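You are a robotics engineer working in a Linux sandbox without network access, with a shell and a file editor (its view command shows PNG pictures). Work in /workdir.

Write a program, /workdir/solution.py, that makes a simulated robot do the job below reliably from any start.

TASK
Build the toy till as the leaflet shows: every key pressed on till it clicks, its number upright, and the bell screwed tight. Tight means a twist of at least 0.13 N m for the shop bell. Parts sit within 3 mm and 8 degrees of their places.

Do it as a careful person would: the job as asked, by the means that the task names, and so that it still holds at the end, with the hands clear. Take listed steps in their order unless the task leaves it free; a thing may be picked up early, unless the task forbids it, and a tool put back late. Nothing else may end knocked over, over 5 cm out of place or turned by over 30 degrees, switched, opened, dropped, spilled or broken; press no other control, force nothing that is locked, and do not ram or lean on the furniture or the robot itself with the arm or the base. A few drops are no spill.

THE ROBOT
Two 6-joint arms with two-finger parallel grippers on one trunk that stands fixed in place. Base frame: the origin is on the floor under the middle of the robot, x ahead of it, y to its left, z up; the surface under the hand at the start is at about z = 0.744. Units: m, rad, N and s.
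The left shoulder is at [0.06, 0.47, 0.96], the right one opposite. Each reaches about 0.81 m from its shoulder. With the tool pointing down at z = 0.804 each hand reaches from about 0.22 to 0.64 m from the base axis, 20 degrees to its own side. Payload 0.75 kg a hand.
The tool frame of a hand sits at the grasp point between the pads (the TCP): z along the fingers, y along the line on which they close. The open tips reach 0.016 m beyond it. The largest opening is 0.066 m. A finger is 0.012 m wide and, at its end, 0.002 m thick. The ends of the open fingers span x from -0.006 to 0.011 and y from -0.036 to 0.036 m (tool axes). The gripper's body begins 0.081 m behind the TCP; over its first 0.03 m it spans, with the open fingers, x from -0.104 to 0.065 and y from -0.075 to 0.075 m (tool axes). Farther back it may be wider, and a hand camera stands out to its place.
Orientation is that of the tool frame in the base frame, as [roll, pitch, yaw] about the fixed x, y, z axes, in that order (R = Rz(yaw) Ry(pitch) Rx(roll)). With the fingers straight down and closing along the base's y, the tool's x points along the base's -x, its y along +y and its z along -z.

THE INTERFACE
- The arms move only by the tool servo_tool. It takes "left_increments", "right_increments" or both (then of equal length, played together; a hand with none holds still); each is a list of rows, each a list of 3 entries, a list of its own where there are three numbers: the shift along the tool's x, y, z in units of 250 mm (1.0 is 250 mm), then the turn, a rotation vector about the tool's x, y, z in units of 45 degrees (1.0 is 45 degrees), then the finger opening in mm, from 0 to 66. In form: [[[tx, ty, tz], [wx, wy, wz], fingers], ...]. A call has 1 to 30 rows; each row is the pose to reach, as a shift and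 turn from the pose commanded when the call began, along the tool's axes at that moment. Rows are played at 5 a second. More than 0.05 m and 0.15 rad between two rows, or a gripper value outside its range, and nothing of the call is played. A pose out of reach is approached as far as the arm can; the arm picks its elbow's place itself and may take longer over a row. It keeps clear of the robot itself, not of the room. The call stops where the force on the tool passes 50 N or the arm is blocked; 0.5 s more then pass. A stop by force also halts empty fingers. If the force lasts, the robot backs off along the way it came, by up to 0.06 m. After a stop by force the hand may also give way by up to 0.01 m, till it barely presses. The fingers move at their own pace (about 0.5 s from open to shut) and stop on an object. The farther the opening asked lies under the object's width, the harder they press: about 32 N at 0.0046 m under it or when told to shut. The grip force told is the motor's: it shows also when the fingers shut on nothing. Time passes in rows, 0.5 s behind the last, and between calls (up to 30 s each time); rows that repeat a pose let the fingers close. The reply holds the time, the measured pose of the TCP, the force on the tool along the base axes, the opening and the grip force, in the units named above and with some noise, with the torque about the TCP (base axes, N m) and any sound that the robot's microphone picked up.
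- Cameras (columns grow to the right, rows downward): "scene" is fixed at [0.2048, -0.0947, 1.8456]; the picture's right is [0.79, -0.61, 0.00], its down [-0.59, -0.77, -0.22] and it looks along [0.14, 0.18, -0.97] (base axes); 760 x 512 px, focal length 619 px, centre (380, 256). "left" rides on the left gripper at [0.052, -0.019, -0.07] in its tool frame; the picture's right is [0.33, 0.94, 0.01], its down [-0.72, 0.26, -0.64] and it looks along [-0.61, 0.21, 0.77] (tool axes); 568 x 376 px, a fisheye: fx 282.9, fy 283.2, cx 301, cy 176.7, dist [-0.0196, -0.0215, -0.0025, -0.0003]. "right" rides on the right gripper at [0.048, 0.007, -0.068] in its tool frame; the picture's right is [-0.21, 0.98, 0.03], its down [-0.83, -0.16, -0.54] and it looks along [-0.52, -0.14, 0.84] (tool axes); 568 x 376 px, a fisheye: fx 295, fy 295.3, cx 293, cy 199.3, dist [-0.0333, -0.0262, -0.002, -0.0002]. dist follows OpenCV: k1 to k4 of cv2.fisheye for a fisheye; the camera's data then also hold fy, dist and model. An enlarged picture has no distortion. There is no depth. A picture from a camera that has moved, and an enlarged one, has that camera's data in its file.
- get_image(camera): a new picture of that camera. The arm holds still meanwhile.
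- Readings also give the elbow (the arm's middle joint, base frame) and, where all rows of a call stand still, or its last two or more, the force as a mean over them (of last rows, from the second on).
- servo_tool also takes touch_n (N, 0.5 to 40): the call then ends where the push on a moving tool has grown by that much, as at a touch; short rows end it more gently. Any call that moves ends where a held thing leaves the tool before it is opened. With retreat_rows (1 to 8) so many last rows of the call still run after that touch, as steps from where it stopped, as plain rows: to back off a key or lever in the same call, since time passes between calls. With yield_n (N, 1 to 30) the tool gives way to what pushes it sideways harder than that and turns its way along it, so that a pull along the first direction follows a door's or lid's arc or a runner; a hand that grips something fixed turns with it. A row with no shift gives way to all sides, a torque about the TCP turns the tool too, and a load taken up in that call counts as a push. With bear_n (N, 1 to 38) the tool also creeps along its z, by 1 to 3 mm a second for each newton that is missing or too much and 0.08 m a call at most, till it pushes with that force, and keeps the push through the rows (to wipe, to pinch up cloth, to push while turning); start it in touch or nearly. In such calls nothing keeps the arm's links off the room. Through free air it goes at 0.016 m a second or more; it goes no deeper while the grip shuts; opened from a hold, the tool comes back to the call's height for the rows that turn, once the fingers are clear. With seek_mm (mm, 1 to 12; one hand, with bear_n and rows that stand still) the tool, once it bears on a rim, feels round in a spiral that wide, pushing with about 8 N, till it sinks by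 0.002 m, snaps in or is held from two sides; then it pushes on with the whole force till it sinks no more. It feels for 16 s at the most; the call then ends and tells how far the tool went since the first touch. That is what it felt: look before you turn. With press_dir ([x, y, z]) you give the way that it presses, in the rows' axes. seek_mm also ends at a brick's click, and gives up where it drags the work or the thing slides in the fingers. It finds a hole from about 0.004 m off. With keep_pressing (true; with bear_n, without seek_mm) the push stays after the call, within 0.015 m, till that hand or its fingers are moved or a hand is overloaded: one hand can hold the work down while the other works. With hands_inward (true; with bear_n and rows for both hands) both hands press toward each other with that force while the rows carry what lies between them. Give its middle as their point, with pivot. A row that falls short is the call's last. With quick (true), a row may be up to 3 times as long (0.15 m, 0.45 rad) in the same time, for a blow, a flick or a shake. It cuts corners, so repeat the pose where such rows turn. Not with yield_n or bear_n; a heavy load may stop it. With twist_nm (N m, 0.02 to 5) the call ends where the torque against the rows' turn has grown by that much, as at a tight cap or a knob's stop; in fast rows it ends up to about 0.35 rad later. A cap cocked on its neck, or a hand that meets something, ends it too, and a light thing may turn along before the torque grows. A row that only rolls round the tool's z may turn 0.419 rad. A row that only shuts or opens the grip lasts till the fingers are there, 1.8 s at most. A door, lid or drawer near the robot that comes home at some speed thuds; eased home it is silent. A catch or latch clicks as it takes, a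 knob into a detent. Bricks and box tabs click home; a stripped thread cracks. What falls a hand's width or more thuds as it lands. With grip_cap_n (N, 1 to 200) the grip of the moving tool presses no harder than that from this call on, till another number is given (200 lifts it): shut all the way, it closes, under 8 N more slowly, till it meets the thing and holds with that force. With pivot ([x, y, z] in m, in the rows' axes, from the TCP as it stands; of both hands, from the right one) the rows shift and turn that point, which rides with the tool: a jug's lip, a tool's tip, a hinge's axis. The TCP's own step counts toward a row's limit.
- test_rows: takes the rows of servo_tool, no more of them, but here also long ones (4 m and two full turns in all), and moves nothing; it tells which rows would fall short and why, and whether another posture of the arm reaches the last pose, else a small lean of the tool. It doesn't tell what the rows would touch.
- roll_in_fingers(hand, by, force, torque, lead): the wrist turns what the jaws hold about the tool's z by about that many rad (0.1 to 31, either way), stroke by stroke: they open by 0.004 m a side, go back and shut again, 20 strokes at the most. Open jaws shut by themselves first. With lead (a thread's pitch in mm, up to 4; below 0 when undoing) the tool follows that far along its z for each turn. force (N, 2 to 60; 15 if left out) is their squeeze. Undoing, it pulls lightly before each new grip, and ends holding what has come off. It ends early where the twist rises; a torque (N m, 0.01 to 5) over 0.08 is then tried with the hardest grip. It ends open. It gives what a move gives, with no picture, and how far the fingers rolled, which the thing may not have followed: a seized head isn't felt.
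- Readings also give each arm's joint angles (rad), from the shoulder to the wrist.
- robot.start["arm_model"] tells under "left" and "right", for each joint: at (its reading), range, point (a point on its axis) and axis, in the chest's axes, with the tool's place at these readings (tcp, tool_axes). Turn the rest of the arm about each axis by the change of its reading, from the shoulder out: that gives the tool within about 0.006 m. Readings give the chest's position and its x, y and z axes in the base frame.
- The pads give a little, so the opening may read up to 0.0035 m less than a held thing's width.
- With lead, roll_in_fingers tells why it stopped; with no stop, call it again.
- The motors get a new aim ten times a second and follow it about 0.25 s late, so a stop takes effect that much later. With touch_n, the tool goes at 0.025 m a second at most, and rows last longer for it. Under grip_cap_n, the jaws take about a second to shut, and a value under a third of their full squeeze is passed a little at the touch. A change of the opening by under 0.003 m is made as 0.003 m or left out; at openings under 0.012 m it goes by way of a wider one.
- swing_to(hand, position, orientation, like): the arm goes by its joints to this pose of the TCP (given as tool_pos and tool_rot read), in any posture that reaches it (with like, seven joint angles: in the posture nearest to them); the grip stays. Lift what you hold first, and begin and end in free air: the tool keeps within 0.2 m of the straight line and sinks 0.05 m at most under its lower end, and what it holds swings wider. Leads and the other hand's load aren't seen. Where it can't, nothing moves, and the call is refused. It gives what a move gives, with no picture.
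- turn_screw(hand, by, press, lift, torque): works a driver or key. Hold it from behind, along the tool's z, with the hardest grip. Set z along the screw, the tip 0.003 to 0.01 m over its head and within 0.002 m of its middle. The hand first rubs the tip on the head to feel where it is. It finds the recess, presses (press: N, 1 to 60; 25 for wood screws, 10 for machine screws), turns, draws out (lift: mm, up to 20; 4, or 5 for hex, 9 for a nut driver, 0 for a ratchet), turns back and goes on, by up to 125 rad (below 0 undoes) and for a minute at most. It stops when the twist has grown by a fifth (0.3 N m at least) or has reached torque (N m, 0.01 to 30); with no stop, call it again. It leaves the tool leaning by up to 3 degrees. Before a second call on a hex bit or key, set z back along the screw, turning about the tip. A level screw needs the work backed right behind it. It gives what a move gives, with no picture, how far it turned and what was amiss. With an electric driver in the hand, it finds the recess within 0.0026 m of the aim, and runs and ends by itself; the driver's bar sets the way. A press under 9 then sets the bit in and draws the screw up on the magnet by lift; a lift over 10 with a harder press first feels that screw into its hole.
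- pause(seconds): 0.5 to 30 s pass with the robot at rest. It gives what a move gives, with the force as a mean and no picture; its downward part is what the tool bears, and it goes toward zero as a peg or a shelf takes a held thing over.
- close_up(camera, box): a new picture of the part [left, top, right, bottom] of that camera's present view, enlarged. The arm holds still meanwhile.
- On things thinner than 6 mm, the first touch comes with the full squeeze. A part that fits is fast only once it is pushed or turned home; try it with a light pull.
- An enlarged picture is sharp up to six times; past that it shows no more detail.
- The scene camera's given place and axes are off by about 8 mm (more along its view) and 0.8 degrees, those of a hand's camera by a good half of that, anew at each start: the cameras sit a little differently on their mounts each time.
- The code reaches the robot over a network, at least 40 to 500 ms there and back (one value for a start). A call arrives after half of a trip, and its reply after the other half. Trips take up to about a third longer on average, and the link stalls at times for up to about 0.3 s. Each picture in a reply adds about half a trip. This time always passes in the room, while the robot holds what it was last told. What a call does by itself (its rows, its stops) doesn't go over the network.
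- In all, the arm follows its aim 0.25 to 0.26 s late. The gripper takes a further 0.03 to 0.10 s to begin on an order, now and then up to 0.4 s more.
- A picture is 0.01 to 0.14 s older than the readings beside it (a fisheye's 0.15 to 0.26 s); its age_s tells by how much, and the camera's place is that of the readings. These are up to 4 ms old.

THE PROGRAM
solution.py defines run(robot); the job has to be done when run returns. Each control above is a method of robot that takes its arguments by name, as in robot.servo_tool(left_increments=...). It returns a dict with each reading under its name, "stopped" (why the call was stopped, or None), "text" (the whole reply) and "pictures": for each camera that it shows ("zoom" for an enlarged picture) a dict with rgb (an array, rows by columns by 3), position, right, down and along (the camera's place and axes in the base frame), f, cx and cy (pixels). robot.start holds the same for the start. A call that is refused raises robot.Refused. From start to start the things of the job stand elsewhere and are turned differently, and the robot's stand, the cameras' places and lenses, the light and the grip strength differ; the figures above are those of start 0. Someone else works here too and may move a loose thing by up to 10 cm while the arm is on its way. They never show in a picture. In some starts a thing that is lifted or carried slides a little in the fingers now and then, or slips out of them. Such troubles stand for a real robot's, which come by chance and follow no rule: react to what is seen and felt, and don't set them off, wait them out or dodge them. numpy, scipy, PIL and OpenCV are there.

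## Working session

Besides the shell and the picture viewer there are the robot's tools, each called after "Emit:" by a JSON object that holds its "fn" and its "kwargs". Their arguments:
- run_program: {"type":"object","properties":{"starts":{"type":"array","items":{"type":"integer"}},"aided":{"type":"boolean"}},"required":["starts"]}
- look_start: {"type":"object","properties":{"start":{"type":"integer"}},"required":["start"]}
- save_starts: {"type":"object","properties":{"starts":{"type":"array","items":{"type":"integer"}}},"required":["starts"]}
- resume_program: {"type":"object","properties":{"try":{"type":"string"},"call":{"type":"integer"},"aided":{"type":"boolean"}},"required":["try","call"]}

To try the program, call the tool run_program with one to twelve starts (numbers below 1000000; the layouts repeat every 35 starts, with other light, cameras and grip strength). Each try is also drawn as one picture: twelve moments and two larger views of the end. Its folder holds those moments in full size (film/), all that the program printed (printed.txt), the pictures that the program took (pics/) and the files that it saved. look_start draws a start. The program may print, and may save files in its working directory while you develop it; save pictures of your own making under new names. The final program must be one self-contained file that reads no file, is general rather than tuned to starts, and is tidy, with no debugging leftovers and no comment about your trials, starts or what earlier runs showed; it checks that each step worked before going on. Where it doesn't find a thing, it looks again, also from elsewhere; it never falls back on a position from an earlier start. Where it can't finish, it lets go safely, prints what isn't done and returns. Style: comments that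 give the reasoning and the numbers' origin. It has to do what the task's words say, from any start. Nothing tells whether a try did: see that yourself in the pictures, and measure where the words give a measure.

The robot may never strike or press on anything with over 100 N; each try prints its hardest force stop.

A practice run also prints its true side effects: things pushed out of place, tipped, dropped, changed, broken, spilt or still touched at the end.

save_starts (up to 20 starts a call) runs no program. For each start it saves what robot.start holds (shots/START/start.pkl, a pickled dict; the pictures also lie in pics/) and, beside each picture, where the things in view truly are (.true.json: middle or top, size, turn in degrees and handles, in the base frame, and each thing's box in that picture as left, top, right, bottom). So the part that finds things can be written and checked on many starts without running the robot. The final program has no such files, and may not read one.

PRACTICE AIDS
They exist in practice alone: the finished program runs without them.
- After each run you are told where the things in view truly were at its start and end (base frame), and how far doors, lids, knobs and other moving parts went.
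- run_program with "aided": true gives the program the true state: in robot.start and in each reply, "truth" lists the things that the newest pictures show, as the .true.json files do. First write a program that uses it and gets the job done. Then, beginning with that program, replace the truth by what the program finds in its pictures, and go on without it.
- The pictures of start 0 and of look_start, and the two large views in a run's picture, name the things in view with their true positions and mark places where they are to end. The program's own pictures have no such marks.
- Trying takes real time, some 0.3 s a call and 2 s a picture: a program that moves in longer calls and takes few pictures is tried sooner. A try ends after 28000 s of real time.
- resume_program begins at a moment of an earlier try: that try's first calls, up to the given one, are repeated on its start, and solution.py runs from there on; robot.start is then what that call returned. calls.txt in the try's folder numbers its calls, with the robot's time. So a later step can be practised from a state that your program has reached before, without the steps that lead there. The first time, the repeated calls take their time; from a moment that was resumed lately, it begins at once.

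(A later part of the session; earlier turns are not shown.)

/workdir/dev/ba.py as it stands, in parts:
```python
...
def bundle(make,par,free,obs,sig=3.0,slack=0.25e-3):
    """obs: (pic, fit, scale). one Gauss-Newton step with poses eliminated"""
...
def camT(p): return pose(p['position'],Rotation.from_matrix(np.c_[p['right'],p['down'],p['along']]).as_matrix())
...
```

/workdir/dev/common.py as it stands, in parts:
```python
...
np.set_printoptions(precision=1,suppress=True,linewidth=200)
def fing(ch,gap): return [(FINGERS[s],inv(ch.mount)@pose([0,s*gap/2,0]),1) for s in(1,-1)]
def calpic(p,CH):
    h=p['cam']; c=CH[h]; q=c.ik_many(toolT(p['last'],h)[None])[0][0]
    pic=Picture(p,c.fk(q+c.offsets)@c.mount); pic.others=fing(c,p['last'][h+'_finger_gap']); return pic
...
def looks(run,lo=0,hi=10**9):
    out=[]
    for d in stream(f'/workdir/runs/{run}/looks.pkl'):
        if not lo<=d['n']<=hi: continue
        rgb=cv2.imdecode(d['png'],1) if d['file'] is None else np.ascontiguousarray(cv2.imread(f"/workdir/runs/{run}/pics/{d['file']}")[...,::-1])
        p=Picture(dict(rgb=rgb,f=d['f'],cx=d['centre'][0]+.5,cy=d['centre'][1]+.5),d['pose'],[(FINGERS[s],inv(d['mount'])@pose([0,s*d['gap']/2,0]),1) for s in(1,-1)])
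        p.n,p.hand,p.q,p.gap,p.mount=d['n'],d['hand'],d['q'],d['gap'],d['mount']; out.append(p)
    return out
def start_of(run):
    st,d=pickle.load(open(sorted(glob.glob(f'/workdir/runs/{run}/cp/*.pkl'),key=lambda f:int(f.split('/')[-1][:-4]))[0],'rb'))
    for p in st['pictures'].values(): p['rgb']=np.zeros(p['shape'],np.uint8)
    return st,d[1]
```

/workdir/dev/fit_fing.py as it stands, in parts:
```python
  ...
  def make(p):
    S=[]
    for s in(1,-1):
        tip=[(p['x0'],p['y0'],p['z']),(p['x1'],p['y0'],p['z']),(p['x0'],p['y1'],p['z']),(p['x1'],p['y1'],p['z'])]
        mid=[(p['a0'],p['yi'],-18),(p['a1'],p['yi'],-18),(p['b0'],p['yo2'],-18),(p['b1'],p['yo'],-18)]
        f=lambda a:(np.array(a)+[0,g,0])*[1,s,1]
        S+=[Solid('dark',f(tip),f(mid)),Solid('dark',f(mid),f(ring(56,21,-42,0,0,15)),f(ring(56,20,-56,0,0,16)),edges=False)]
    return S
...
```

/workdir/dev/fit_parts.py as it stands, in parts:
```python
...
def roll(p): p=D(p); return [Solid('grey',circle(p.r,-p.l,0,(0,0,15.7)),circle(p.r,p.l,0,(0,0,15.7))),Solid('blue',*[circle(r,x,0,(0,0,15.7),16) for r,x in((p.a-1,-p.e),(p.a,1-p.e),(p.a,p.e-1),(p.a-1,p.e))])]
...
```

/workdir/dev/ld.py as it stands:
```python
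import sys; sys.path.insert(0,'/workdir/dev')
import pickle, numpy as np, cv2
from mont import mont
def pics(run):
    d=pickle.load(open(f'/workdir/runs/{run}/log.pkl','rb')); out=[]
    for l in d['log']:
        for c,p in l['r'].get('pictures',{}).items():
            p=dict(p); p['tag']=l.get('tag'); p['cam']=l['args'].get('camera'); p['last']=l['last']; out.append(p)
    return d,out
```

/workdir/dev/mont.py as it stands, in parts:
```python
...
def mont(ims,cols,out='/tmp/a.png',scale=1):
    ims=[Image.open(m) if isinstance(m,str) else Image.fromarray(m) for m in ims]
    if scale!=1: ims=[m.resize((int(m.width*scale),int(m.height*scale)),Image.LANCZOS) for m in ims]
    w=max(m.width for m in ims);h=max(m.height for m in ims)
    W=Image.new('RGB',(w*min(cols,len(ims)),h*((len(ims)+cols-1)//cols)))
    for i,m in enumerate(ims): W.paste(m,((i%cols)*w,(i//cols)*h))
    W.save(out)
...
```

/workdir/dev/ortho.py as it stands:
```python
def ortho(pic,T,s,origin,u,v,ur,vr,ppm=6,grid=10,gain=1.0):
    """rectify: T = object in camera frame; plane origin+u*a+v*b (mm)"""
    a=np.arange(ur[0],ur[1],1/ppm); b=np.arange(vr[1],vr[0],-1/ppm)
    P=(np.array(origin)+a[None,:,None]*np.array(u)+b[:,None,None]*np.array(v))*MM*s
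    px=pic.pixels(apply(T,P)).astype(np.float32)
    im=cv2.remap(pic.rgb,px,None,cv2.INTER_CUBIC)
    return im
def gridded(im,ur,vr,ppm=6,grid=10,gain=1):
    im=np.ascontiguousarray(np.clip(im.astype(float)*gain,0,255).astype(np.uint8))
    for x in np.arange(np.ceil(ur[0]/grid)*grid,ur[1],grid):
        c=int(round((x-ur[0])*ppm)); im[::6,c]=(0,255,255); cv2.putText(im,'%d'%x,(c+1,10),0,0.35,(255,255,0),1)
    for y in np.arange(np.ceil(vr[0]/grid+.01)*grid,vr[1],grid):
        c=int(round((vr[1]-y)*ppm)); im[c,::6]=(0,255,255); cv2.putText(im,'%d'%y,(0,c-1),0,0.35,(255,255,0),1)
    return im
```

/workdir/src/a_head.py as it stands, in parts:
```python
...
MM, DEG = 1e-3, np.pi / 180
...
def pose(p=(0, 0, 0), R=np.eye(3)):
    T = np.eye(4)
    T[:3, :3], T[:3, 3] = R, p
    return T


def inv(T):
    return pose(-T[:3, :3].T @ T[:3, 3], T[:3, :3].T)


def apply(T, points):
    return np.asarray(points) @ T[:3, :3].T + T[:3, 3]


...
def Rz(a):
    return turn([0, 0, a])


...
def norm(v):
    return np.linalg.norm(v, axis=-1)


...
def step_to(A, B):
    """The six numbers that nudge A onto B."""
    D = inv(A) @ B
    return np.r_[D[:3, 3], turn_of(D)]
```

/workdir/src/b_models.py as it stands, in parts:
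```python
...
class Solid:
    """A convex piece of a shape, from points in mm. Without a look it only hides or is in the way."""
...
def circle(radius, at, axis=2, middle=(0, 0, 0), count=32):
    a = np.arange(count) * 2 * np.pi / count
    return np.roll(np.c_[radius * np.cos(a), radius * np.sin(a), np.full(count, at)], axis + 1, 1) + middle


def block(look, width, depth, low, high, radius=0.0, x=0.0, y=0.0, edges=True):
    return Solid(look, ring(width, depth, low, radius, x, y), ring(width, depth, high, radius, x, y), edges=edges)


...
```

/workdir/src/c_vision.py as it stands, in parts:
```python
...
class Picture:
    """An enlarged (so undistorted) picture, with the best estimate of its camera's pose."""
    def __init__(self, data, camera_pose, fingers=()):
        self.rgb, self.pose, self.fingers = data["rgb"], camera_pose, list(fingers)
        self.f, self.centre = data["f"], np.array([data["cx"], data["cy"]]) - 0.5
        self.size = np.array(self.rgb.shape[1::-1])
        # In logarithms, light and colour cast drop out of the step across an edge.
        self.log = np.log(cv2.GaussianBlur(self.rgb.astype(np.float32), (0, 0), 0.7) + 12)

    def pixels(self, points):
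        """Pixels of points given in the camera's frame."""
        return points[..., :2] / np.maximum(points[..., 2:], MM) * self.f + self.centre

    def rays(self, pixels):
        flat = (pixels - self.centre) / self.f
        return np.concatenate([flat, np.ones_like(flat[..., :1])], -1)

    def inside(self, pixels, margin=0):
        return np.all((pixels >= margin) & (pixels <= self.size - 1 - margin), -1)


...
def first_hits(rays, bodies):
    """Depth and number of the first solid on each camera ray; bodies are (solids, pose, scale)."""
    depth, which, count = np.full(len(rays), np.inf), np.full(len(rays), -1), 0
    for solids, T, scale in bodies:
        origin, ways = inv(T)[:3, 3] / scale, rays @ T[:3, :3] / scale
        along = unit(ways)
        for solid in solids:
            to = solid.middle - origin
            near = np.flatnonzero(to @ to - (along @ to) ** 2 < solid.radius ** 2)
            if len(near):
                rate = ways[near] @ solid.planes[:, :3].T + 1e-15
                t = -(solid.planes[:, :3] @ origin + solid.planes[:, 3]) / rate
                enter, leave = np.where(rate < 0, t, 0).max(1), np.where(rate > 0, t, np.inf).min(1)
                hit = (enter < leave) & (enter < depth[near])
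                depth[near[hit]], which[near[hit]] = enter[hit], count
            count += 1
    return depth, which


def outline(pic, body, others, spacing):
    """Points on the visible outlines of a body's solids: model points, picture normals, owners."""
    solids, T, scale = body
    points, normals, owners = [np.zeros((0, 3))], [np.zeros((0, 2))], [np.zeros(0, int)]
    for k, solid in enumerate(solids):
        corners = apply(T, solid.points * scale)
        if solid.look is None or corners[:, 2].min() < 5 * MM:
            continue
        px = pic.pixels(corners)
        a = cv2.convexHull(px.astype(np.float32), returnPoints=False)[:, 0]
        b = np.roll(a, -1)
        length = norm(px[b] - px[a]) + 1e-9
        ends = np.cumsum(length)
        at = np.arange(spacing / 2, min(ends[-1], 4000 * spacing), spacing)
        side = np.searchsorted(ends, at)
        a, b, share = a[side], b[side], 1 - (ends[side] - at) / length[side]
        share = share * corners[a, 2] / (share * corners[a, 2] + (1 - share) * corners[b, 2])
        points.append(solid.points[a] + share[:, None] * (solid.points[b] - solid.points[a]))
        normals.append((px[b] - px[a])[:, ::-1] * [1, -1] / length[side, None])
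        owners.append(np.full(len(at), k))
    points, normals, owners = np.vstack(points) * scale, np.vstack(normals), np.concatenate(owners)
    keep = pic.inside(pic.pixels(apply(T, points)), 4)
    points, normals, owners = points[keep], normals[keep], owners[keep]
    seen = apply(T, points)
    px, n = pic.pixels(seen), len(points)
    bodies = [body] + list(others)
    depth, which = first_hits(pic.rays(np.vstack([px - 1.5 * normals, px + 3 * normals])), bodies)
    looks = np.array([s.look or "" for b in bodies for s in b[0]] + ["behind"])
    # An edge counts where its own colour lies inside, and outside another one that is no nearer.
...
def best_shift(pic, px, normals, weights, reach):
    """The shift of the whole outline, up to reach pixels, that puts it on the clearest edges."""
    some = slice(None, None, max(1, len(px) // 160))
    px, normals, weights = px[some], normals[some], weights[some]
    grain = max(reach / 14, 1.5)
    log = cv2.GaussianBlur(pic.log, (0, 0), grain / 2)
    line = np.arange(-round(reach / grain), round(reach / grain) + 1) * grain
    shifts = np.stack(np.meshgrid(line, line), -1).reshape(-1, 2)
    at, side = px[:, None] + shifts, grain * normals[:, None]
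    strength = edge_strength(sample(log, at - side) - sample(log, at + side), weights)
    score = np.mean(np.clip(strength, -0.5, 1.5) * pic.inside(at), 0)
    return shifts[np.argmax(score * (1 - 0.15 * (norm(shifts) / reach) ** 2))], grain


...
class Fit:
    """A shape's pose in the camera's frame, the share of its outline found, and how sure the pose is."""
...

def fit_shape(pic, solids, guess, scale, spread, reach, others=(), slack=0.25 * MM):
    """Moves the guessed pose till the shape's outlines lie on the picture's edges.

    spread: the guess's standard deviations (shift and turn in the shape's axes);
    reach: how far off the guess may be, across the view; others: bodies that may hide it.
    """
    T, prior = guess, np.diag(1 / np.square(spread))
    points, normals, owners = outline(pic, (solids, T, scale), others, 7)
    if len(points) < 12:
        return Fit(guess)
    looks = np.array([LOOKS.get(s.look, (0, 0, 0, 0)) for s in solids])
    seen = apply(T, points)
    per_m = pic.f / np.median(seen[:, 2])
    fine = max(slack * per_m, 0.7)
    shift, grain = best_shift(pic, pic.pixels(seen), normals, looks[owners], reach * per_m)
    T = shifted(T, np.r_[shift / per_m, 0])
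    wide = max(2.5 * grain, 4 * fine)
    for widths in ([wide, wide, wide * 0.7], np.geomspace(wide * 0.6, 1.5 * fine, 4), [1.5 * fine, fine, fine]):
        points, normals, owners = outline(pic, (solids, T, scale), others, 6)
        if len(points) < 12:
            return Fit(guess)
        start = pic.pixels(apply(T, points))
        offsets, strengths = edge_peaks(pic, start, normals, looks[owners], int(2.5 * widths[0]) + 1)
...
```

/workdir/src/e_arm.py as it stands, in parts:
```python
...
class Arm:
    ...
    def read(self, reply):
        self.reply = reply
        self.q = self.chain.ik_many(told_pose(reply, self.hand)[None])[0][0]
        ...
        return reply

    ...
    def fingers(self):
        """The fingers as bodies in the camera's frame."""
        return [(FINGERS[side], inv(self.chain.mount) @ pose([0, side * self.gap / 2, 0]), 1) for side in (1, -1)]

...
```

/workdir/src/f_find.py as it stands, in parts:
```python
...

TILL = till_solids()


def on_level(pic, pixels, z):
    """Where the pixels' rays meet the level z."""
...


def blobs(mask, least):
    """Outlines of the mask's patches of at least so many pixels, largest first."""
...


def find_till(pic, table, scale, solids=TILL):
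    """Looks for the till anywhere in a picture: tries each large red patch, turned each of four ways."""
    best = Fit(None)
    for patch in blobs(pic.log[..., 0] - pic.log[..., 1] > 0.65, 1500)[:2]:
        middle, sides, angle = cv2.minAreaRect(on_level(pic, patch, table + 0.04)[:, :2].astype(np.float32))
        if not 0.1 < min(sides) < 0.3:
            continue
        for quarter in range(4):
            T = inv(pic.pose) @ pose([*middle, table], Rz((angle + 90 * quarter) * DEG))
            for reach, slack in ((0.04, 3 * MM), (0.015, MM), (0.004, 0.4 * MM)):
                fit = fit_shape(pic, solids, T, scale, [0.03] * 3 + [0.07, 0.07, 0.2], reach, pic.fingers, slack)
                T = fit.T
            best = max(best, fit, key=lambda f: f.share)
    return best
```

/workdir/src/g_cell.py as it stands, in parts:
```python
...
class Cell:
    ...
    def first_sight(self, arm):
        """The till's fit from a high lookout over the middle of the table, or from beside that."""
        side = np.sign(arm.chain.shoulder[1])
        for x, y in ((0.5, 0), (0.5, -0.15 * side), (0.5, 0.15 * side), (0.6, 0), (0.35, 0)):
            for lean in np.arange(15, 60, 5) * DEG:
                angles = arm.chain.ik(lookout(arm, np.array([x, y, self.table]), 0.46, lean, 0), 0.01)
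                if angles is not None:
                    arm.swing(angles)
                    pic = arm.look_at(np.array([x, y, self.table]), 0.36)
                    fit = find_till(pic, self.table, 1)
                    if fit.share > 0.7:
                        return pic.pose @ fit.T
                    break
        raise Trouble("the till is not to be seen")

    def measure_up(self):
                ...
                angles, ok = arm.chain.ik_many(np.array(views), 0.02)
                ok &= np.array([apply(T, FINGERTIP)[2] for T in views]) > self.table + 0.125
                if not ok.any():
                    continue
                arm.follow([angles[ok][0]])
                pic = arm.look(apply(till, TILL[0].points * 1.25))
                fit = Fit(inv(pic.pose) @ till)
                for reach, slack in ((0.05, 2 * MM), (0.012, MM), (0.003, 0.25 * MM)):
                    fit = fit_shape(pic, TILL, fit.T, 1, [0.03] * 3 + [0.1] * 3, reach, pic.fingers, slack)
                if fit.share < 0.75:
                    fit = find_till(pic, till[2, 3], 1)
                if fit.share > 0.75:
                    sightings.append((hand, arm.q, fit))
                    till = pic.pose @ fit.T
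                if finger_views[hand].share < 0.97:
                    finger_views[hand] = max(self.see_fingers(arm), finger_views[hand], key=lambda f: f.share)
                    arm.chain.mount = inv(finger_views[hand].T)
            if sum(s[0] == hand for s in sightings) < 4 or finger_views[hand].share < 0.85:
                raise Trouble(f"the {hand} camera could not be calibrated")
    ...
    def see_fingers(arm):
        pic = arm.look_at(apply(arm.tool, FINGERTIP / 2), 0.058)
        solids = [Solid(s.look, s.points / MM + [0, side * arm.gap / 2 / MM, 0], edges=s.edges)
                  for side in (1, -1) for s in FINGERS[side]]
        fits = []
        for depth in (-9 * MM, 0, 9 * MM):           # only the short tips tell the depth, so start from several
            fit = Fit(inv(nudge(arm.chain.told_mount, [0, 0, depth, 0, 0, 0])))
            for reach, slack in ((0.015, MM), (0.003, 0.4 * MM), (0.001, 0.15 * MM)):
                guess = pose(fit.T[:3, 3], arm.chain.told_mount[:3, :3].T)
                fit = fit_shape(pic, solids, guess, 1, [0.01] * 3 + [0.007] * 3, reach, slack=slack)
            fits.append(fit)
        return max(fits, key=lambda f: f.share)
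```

```bash
cd /workdir; export OMP_NUM_THREADS=1; cat >> dev/common.py <<'E'
import json
NAMES={'till body':'till','cash insert':'drawer','display post':'post','price display':'display','paper roll':'roll','gold play coin':'gold','silver play coin':'silver','brown play coin':'brown',**{f'number {w} key':str(i) for i,w in enumerate('zero one two three four five six seven eight nine'.split())}}
def truth(s,till):
    T={NAMES[t['name']]:pose([*t['centre'][:2],t['foot_top_z'][0]],Rz(t['yaw']*DEG)) for t in json.load(open(glob.glob(f'/workdir/shots/{s}/pics/*scene.true.json')[0]))['things']}
    return {k:till@inv(T['till'])@v for k,v in T.items()}
E
cat > /tmp/t.py <<'E'
exec(open('/workdir/dev/common.py').read())
np.set_printoptions(precision=2)
P={'7':(7.5,7.5,15),'5':(7.5,7.5,15),'1':(7.5,7.5,15),'drawer':(0,10,2),'display':(0,0,40),'post':(0,0,64),'roll':(0,0,31),'gold':(0,0,32),'silver':(0,0,28),'brown':(0,0,24),'rack':(24,12,10),'till':(-85,60,50),'cream':(8,-40,50)}
R={k:[] for k in P}; W=[]
for s in(4,13,10,30):
    run=f'009_start{s}'; st,cp=start_of(run); T=truth(s,cp['till']); T['rack']=T['brown']; T['cream']=T['till']
    for p in looks(run)[-18:]:
        g=np.stack(np.meshgrid(np.arange(4,p.size[0],8),np.arange(4,p.size[1],8)),-1).reshape(-1,2)
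        w=on_level(p,g,cp['table']); c=p.log[g[:,1],g[:,0]]; uv=c[:,[0,2]]-c[:,1:2]
        m=(w[:,0]>.26)&(w[:,0]<.62)&(abs(w[:,1])<.5)&(norm(uv)<.25)&(first_hits(p.rays(g),p.fingers)[1]<0)
        if m.sum()<50: continue
        ref=np.median(c[m],0); W.append([ref[0]-ref[1],ref[2]-ref[1],ref[1]])
        for k,v in P.items():
            x=apply(inv(p.pose)@T[k],np.array(v)*MM*cp['scale']); u=p.pixels(x)
            if p.inside(u,5) and first_hits(p.rays(u[None]),p.fingers)[1][0]<0:
                c=p.log[int(u[1]),int(u[0])]-ref; R[k].append([c[0]-c[1],c[2]-c[1],c[1]])
print('table',*np.percentile(W,[0,50,100],axis=0).T)
for k in R: print(k,len(R[k]),*np.percentile(R[k],[10,50,90],axis=0).T)
E
python3 /tmp/t.py; cat > /tmp/t.py <<'E'
exec(open('/workdir/dev/common.py').read())
d,P=pics('005_start12'); out=[]
for t in('price display','paper roll','cash insert','display post','brown play coin'):
    out+=[p['rgb'][::-1,::-1] for p in P if p['tag']==t and p['cam']!='scene'][-2:]
mont(out,5,scale=.62)
E
python3 /tmp/t.py
```

```text
table [-0.12 -0.02  0.05] [-0.08 -0.05  0.02] [4.8  5.05 5.34]
7 13 [-0.59 -0.38 -0.25] [0.43 0.53 0.56] [-0.51 -0.36 -0.31]
5 12 [0.09 0.18 0.21] [-1.65 -1.06 -0.85] [0.11 0.21 0.34]
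1 12 [0.   0.03 0.04] [-0.06 -0.04 -0.02] [-0.6   0.27  0.42]
drawer 13 [0.18 0.3  0.33] [-1.46 -1.09 -0.9 ] [-0.28 -0.1  -0.06]
display 12 [-0.55 -0.43 -0.39] [0.41 0.49 0.54] [-0.45 -0.36 -0.33]
post 12 [0.02 0.03 0.04] [-0.05 -0.04 -0.02] [0.17 0.34 0.48]
roll 13 [0.02 0.03 0.04] [-0.05 -0.04  0.04] [0.33 0.36 0.45]
gold 9 [0.16 0.18 0.25] [-0.95 -0.82 -0.77] [-0.03  0.1   0.27]
silver 11 [0.01 0.01 0.03] [-0.02  0.    0.01] [0.11 0.22 0.3 ]
brown 9 [0.4  0.42 0.53] [-0.55 -0.45 -0.35] [-0.54 -0.36 -0.24]
rack 11 [0.15 0.16 0.21] [-0.29 -0.26 -0.24] [-0.23 -0.07  0.07]
till 13 [0.95 1.14 1.4 ] [-0.65 -0.13  0.34] [-1.04 -0.97 -0.72]
cream 13 [0.02 0.04 0.11] [-0.19 -0.16 -0.11] [0.34 0.37 0.45]
```

View /tmp/a.png

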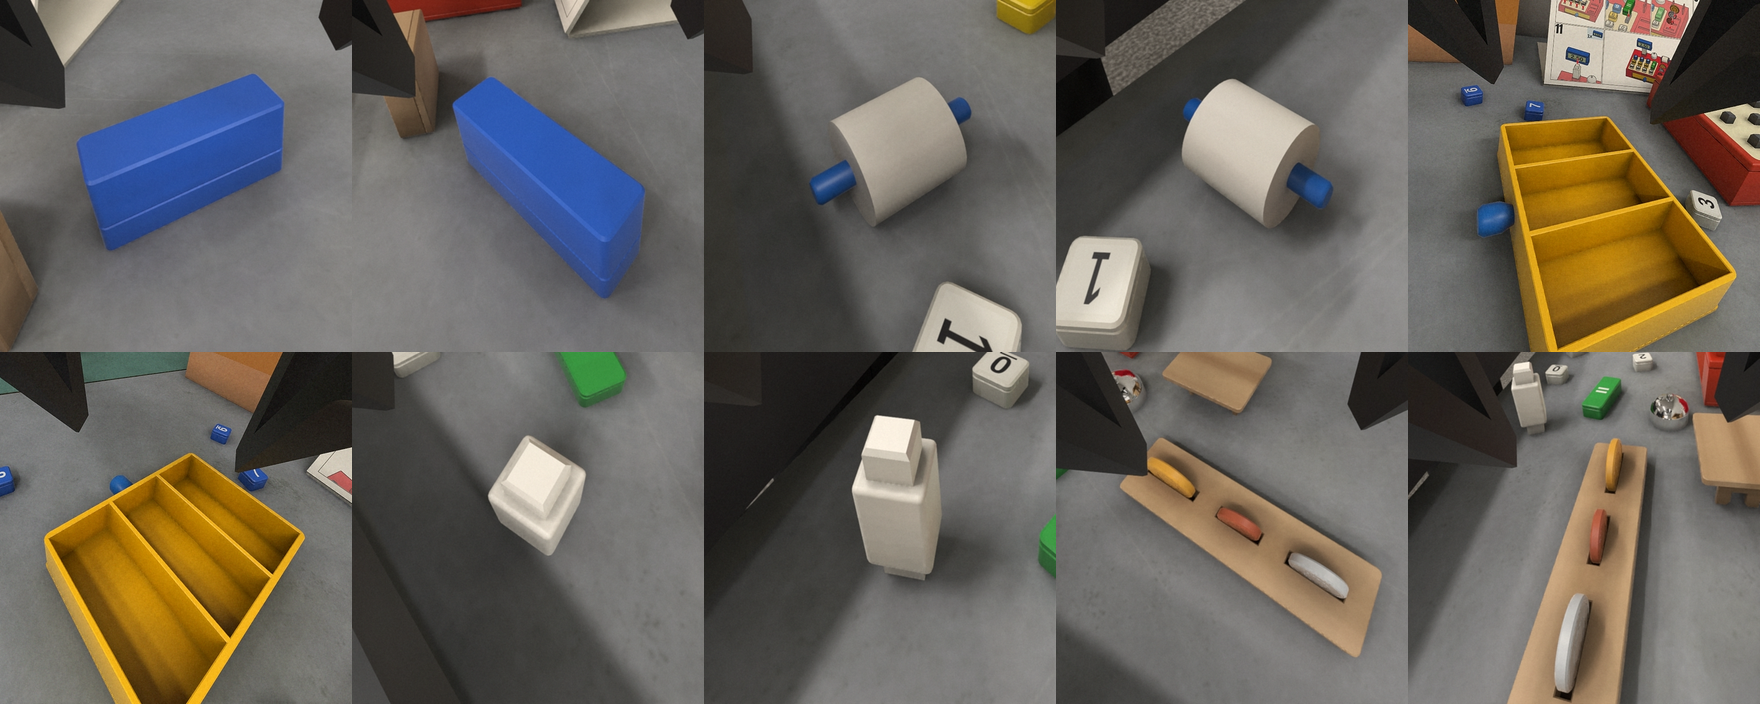

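```bash
cd /workdir; export OMP_NUM_THREADS=1; cat > /tmp/t.py <<'E'
exec(open('/workdir/dev/common.py').read())
class D(dict): __getattr__=dict.get
def drw(p): p=D(p); return [block('yellow',p.w,p.d,0,p.h,p.r,0,0),Solid('blue',*[circle(r,y,1,(0,0,p.kz),16) for r,y in((p.k0,-p.d/2),(p.k1,p.ky+5),(p.k2,p.ky))])]
par=dict(w=150,d=112,h=34,r=3,kz=17.5,k0=6.5,k1=9,k2=6.8,ky=-77)
O=[]
for s in(4,13,10,30):
    run=f'009_start{s}'; st,cp=start_of(run); T=truth(s,cp['till'])['drawer']@pose([0,.0105,0])
    for p in looks(run)[-18:]:
        g=inv(p.pose)@T
        if p.inside(p.pixels(g[:3,3]),60): O.append([p,None,cp['scale'],g,p.fingers])
CAL=pickle.load(open('/workdir/dev/cal.pkl','rb'))
for run in CAL:
    d,P=pics(run); ch,TT,s=CAL[run]; T=truth(int(run[9:]),TT)['drawer']@pose([0,.0105,0])
    for p in P:
        if p['tag']=='cash insert' and p['cam']!='scene': pic=calpic(p,ch); O.append([pic,None,s,inv(pic.pose)@T,pic.others])
sp=[.004,.004,.0007,.004,.004,.03]
for it in range(6):
    sl=(1.2 if it<2 else 0.5 if it<4 else 0.25)*MM
    for o in O: o[1]=fit_shape(o[0],drw(par),o[3],o[2],sp,0.008,o[4],slack=sl); o[1].guess=o[3]; o[1].prior=np.diag(1/np.square(sp))
    par,sd,r=bundle(drw,par,list(par),[o[:3] for o in O],sig=0.7,slack=sl)
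print(round(r,2),' '.join(f'{k}={par[k]:.2f}({sd[k]:.2f})' for k in par),np.round([o[1].share*100 for o in O]))
print(*[(step_to(o[3],o[1].T)*1e3)[:3] for o in O])
def view(o,org,u,v,ur,vr): return gridded(ortho(o[0],o[1].T,o[2],org,u,v,ur,vr,5),ur,vr,5)
O.sort(key=lambda o:-o[0].f/norm(o[1].T[:3,3]))
mont([view(o,(0,0,par['h']),(1,0,0),(0,1,0),(-85,85),(-85,70)) for o in (O[0],O[2],O[4],O[7])],2)
E
python3 /tmp/t.py
```

```text
0.51 w=151.79(0.19) d=113.76(0.16) h=29.41(0.24) r=6.13(0.20) kz=15.45(0.26) k0=6.95(0.19) k1=8.94(0.12) k2=6.97(0.21) ky=-78.14(0.16) [82. 88. 96. 96. 95. 86. 99. 88. 86. 95. 98. 89. 89. 82. 96. 87. 98.]
[-0.6  0.1 -0.7] [ 1.   1.8 -1.4] [-1.8 -0.1  0.7] [0.1 0.  3.1] [-1.2  0.3  2.2] [1.8 0.1 0.7] [ 2.5 -0.4  0.6] [ 3.6 -1.6 -1.2] [ 0.1 -0.6 -0.2] [-1.6  1.5  0.5] [-1.1  1.   0.5] [-0.8  1.   1. ] [ 2.3  1.1 -0.2] [-0.5  0.8 -4.2] [-0.4  0.2 -1.5] [-0.4  0.7 -0.6] [-1.1  0.1 -1.3]
```

View /tmp/a.png

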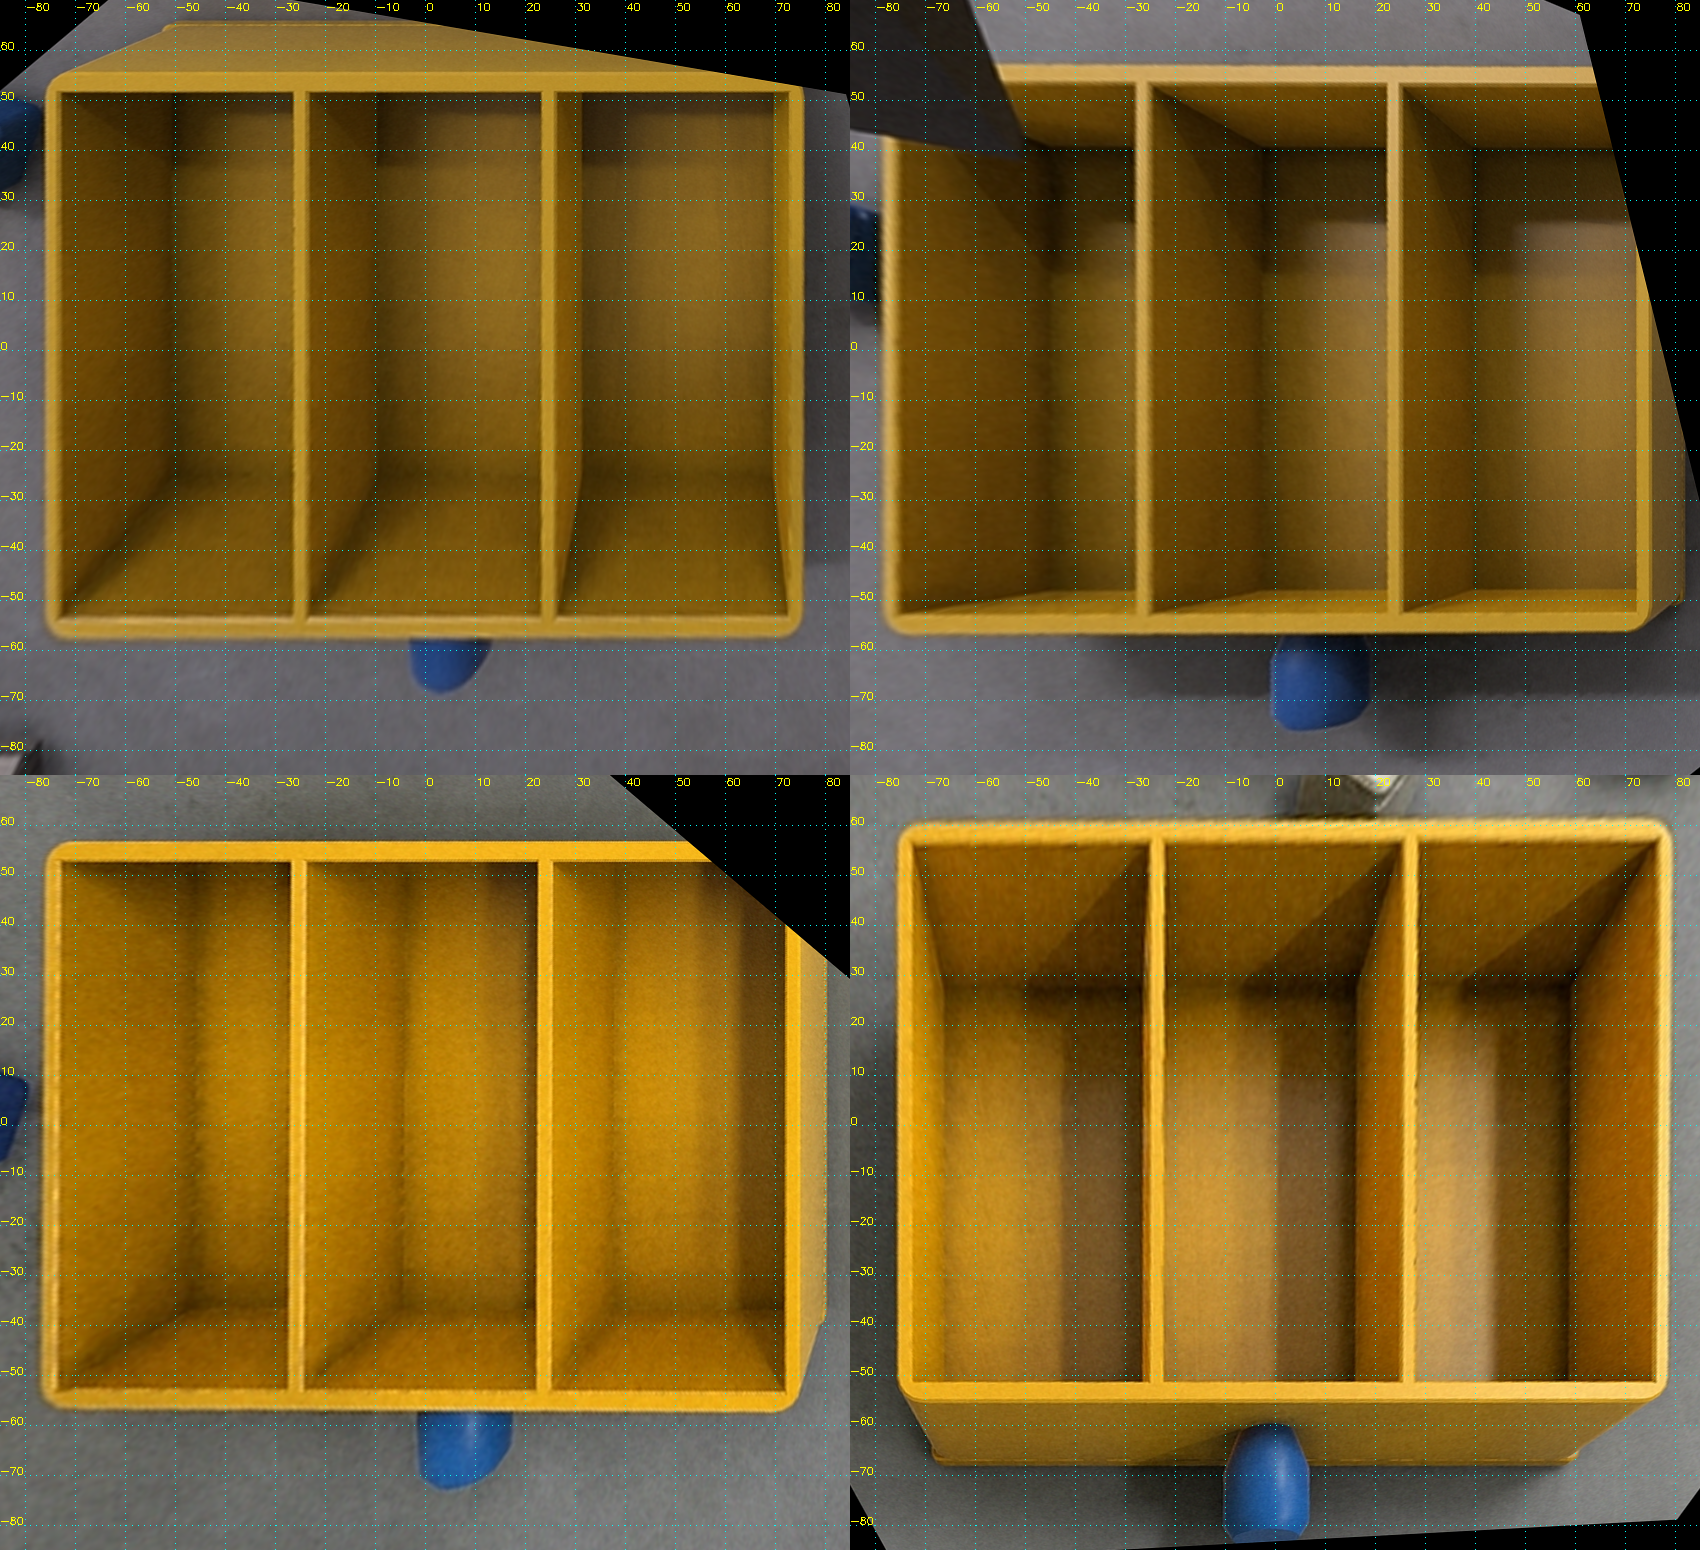

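```bash
cd /workdir; export OMP_NUM_THREADS=1; mkdir -p old; cp -r src old/src1
cat > src/b_models.py <<'E'


# ---------------------------------------------------------------- the kit's shapes

# What tells a colour from its surroundings: weights on the step in log red, green and blue
# across its outline, and a weight on the step's size for colours that may be lighter or darker.
LOOKS = {
    "red": (2, -2, 0, 0), "cream": (-2, 2, 0, 0), "dark": (-2.5, 0, 0, 0), "shade": (-2, -2, 0, 0),
    "blue": (-2, 0, 2, 0), "yellow": (0, 2, -2, 0), "green": (-2.5, 2.5, 0, 0), "screen": (2, 0, -2, 0),
    "brown": (0, 0, 0, 3), "grey": (0, 0, 0, 4),
}


class Solid:
    """A convex piece of a shape, from points in mm. Without a look it only hides or is in the way."""

    def __init__(self, look, *rings, edges=True):
        self.look, self.edges, self.points = look, edges, np.vstack(rings) * MM
        self.planes = np.unique(ConvexHull(self.points).equations.round(7), axis=0)
        self.middle = (self.points.min(0) + self.points.max(0)) / 2
        self.radius = norm(self.points - self.middle).max()

    def resized(self, scale, shift=0.0):
        return Solid(self.look, (self.points * scale + shift) / MM, edges=self.edges)


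def ring(width, depth, z, radius=0.0, x=0.0, y=0.0):
    """A level rectangle with rounded corners."""
    arc = np.linspace(0, np.pi / 2, 4 if radius else 1)
    return np.array([(x + sx * (width / 2 + radius * (np.cos(a) - 1)), y + sy * (depth / 2 + radius * (np.sin(a) - 1)), z)
                     for sx in (1, -1) for sy in (1, -1) for a in arc])


def circle(radius, at, axis=2, middle=(0, 0, 0), count=32):
    a = np.arange(count) * 2 * np.pi / count
    return np.roll(np.c_[radius * np.cos(a), radius * np.sin(a), np.full(count, at)], axis + 1, 1) + middle


def block(look, width, depth, low, high, radius=0.0, x=0.0, y=0.0, edges=True, bevel=0.0):
    top = ring(width - 2 * bevel, depth - 2 * bevel, high, max(radius - bevel, 0), x, y)
    return Solid(look, ring(width, depth, low, radius, x, y), ring(width, depth, high - bevel, radius, x, y), top, edges=edges)


def lathed(look, profile, axis=2, middle=(0, 0, 0), edges=True):
    """A round solid from (radius, place along the axis) pairs."""
    count = 32 if max(profile)[0] > 10 else 16
    return Solid(look, *[circle(radius, at, axis, middle, count) for radius, at in profile], edges=edges)


# Sizes are in mm at the kit's middle size; all parts grow or shrink by one factor, found at the start.
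# They are the parts' own, measured from camera pictures. The till's frame: x to the right,
# y to the back, z up from the middle of its underside. A part in its place has the same axes.
DECK, STEM_TOP, SLOT_TOP, SOCKET_TOP, STUD_TOP, FORK_TOP, SILL = 50.0, 58.1, 61.45, 63.5, 71.0, 77.6, 6.0
KEY_ROWS = ("789", "456", "1230")                    # the leaflet's view from above, back row first
STEMS = {name: ((-84, -48, -12, 26)[column], 13.9 - 36 * row)
         for row, names in enumerate(KEY_ROWS) for column, name in enumerate(names)}
STEMS["total"] = (26, -4.1)
SLOTS = {"brown": (-64.1, 26), "silver": (-34.1, 30), "gold": (-4.1, 34)}     # y, and the coin's diameter
SOCKET, STUD, FORKS = (-48, 59.9), (10, 57.9), (78, 51.9)


def till_solids():
    solids = [Solid("red", ring(217, 161, 0, 1), ring(220, 164, 2.8, 2), ring(220, 164, 48.1, 2), ring(216.6, 160.6, 49.8, 1)),
              block("cream", 146.5, 110.6, 49.8, DECK, 5.3, -29, -22)]
    solids += [block("dark", 8.75, 35.65 if name == "total" else 8.75, DECK, STEM_TOP, 0, *at) for name, at in STEMS.items()]
    solids += [block("dark", size + 0.7, 5.63, SLOT_TOP, SLOT_TOP + 0.02, 0, 80, y) for y, size in SLOTS.values()]
    solids += [block("red", 4, 27, 49.8, FORK_TOP, 0, FORKS[0] + dx, FORKS[1], False) for dx in (-20, 20)]
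    return solids + [block("red", 44, 84, 49.8, SLOT_TOP, 3, 80, -34, False),
                     block("red", 26, 26, 49.8, SOCKET_TOP, 3, *SOCKET, False), block(None, 9, 9, 49.8, STUD_TOP, 3, *STUD)]


def finger(side):
    """One finger at zero opening, in the tool's frame: the tapered end, whose outline is fitted, and its root."""
    flip = np.array([1, side, 1])
    tip = np.array([(x, y, 16.3) for x in (-1.7, 8.3) for y in (0, 1.7)]) * flip
    waist = np.array([(-13.8, 3.3, -18), (17, 3.3, -18), (-13, 17, -18), (15, 17.1, -18)]) * flip
    return [Solid("dark", tip, waist),
            Solid("dark", waist, ring(58, 21, -42, 0, 0, 15) * flip, ring(58, 20, -58, 0, 0, 16) * flip,
                  ring(40, 19, -77, 0, 0, 16.5) * flip, edges=False)]


TILL = till_solids()
FINGERS = {side: finger(side) for side in (1, -1)}
FINGERTIP = np.array([3.3, 0, 16.3]) * MM            # midway between the ends of the fingers
GRIPPER = [block(None, 44, 152, -101, -77), block(None, 64, 64, -220, -85, 0, -6),          # rail, motors
           Solid(None, ring(16, 46, -94, 0, -96), ring(80, 46, -118, 0, -76), ring(50, 46, -140, 0, -62))]
E
python3 - <<'E'
p='src/c_vision.py'; s=open(p).read()
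s=s.replace("bodies are (solids, pose, scale).","bodies are (solids, pose).")
s=s.replace("for solids, T, scale in bodies:","for solids, T in bodies:").replace("inv(T)[:3, 3] / scale, rays @ T[:3, :3] / scale","inv(T)[:3, 3], rays @ T[:3, :3]")
s=s.replace("solids, T, scale = body","solids, T = body").replace("solid.points * scale","solid.points").replace("np.vstack(points) * scale","np.vstack(points)")
s=s.replace("guess, scale, spread, reach","guess, prior, reach").replace("(solids, T, scale)","(solids, T)")
s=s.replace("    spread: the guess's standard deviations (shift and turn in the shape's axes);","    prior: how sure the guess is (inverse covariance of shift and turn in the shape's axes);")
s=s.replace("T, prior = guess, np.diag(1 / np.square(spread))","T = guess")
s=s.replace("""(0, 0), 0.7) + 12)
""","""(0, 0), 0.7) + 12)
        self.blurs = {}

    def blurred(self, sigma):
        if sigma not in self.blurs:
            self.blurs[sigma] = cv2.GaussianBlur(self.log, (0, 0), sigma)
        return self.blurs[sigma]
""")
s=s.replace("log = cv2.GaussianBlur(pic.log, (0, 0), grain / 2)","log = pic.blurred(0.75 * 1.5 ** round(np.log(grain / 1.5) / np.log(1.5)))")
s=s.replace("return shifts[np.argmax(score * (1 - 0.15 * (norm(shifts) / reach) ** 2))], grain","score *= 1 - 0.15 * (norm(shifts) / reach) ** 2\n    return shifts[score.argmax()], grain, score.max()")
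s=s.replace("shift, grain = best_shift","shift, grain, _ = best_shift")
s=s.replace("def fit_shape(",'''def belief(spread, axes=np.eye(3)):
    """A prior from standard deviations of shift and turn in a frame in which the shape has these axes."""
    both = np.kron(np.eye(2), axes[:3, :3])
    return both.T @ np.diag(1 / np.square(spread)) @ both


def fit_shape(''')
open(p,'w').write(s)
p='src/e_arm.py'; s=open(p).read(); s=s.replace("self.gap / 2, 0]), 1) for","self.gap / 2, 0])) for"); open(p,'w').write(s)
p='src/f_find.py'; s=open(p).read(); s=s.replace("TILL = till_solids()\n\n\n","").replace("table, scale, solids","table, solids").replace("T, scale, [0.03] * 3 + [0.07, 0.07, 0.2]","T, belief([0.03] * 3 + [0.07, 0.07, 0.2])"); open(p,'w').write(s)
p='src/g_cell.py'; s=open(p).read()
s=s.replace("self.table, 1)","self.table)").replace("till[2, 3], 1)","till[2, 3])").replace("fit.T, 1, [0.03] * 3 + [0.1] * 3","fit.T, belief([0.03] * 3 + [0.1] * 3)").replace("guess, 1, [0.01] * 3 + [0.007] * 3","guess, belief([0.01] * 3 + [0.007] * 3)")
s=s.replace("""[Solid(s.look, s.points / MM + [0, side * arm.gap / 2 / MM, 0], edges=s.edges)
                  for side""","[s.resized(1, [0, side * arm.gap / 2, 0]) for side")
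open(p,'w').write(s)
p='dev/common.py'; s=open(p).read(); s=s.replace("0]),1) for","0])) for"); open(p,'w').write(s)
E
cat >> dev/common.py <<'E'
class D(dict): __getattr__=dict.get
def adjust(make,par,O,free=None,its=9,reach=.008):
    """O: [pic,guess,scale,others,prior]"""
    for it in range(its):
        sl=(1.0 if it<its/3 else 0.5 if it<its*2/3 else 0.25)*MM; F=[]
        for pic,g,s,oth,pr in O:
            f=fit_shape(pic,[x.resized(s) for x in make(D(par))],g,pr,reach,oth,sl); f.guess,f.prior=g,pr; F.append(f)
        par,sd,r=bundle(lambda p:make(D(p)),par,free or list(par),[(o[0],f,o[2]) for o,f in zip(O,F) if f.share>.4],sig=0.7,slack=sl)
    print(round(r,2),' '.join(f'{k}={par[k]:.2f}({sd[k]:.2f})' for k in sd),np.round([f.share*100 for f in F]).astype(int))
    return par,F
E
cat > /tmp/t.py <<'E'
exec(open('/workdir/dev/common.py').read())
def drw(p): return [block('yellow',p.w,p.d,3,p.h,p.r),block('yellow',p.w,p.d,p.z0,3,1.5),lathed('blue',((p.k0,-p.d/2),(p.k1,p.ky+5),(p.k2,p.ky)),1,(0,0,p.kz))]+[block('shade',b-a,p.di,p.h,p.h+.02,0,(a+b)/2) for a,b in((-p.x2,-p.x1),(-p.x0,p.x0),(p.x1,p.x2))]
par=dict(w=150,d=112,h=34,r=5,kz=17.5,k0=6.5,k1=9,k2=6.8,ky=-77,z0=.5,di=105,x0=23.3,x1=25.7,x2=72)
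O=[]; pr=belief([.004,.004,.0007,.004,.004,.03])
for s in(4,13,10,30):
    run=f'009_start{s}'; st,cp=start_of(run); T=truth(s,cp['till'])['drawer']@pose([0,.0105,0])
    for p in looks(run)[-18:]:
        g=inv(p.pose)@T
        if p.inside(p.pixels(g[:3,3]),60): O.append([p,g,cp['scale'],p.fingers,pr])
par,F=adjust(drw,par,O)
print(*[(step_to(o[1],f.T)*1e3)[:3] for o,f in zip(O,F)])
E
python3 /tmp/t.py
```

```text
0.47 w=149.42(0.22) d=111.98(0.17) h=34.94(0.35) r=5.63(0.31) kz=19.72(0.46) k0=6.30(0.25) k1=9.20(0.18) k2=6.46(0.31) ky=-77.77(0.20) z0=3.00(0.44) di=103.10(0.15) x0=22.75(0.05) x1=26.07(0.05) x2=71.59(0.10) [92 95 99 87 89 96 93 99 87]
[ 0.8 -0.7 -1.9] [ 2.1  1.  -1.2] [-0.3  0.8 -0.8] [-0.3 -0.7  1.9] [-1.6 -1.4  1.2] [ 2.9 -1.4  1. ] [3.5 0.1 0.2] [ 4.8 -0.5  0.2] [-0.5 -1.6 -0.8]
```

```bash
cd /workdir; export OMP_NUM_THREADS=1
cat > /tmp/t.py <<'E'
exec(open('/workdir/dev/common.py').read())
# digit images from close-ups and surveys
def key(look): return [block(look,21,21,0,15,3,bevel=1.1)]
LK={**dict.fromkeys('789','blue'),**dict.fromkeys('456','yellow'),**dict.fromkeys('0123','grey')}
A={k:[] for k in LK}
def patch(p,T,s): return ortho(p,T,s,(0,0,15),(1,0,0),(0,1,0),(-10,10),(-10,10),12)
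for s in(4,13,10,30):
    run=f'009_start{s}'; st,cp=start_of(run); TR=truth(s,cp['till']); sc=cp['scale']
    for p in looks(run)[-18:]:
        for k in LK:
            if k not in TR: continue
            g=inv(p.pose)@TR[k]
            if p.inside(p.pixels(g[:3,3]),30):
                f=fit_shape(p,[x.resized(sc) for x in key(LK[k])],g,belief([.004,.004,.0007,.004,.004,.03]),.008,p.fingers,.4*MM)
                if f.share>.85 and len(f.found[0])>15: A[k].append(patch(p,f.T,sc))
IM={k:np.median(v,0).astype(np.uint8) for k,v in A.items() if v}
d,P=pics('007_start5'); sc=d['start']['truth'][0]['size'][0]/.22; z=d['start']['truth'][0]['foot_top_z'][0]; out=[]
for p in P:
    if p['tag'] in('k4','k6'):
        pic=Picture(p,camT(p)); m=pic.log[...,1]-pic.log[...,2]>.6
        c=min((b.mean(0) for b in blobs(m,1500)),key=lambda c:norm(c-284)); best=Fit(None)
        for yaw in range(0,90,15):
            g=inv(pic.pose)@pose(on_level(pic,c,z+.008)-[0,0,.008],Rz(yaw*DEG))
            for sl in(1,.4,.15): f=fit_shape(pic,[x.resized(sc) for x in key('yellow')],g,belief([.01]*3+[.05,.05,.2]),.005,(),sl*MM); g=f.T
            best=max(best,f,key=lambda f:f.share)
        out.append(patch(pic,best.T,sc))
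pickle.dump((IM,out),open('/tmp/dig.pkl','wb'))
mont([gridded(m,(-10,10),(-10,10),12,2) for m in [IM[k] for k in sorted(IM)]+out],5)
E
python3 /tmp/t.py
```

```text
(no output)
```

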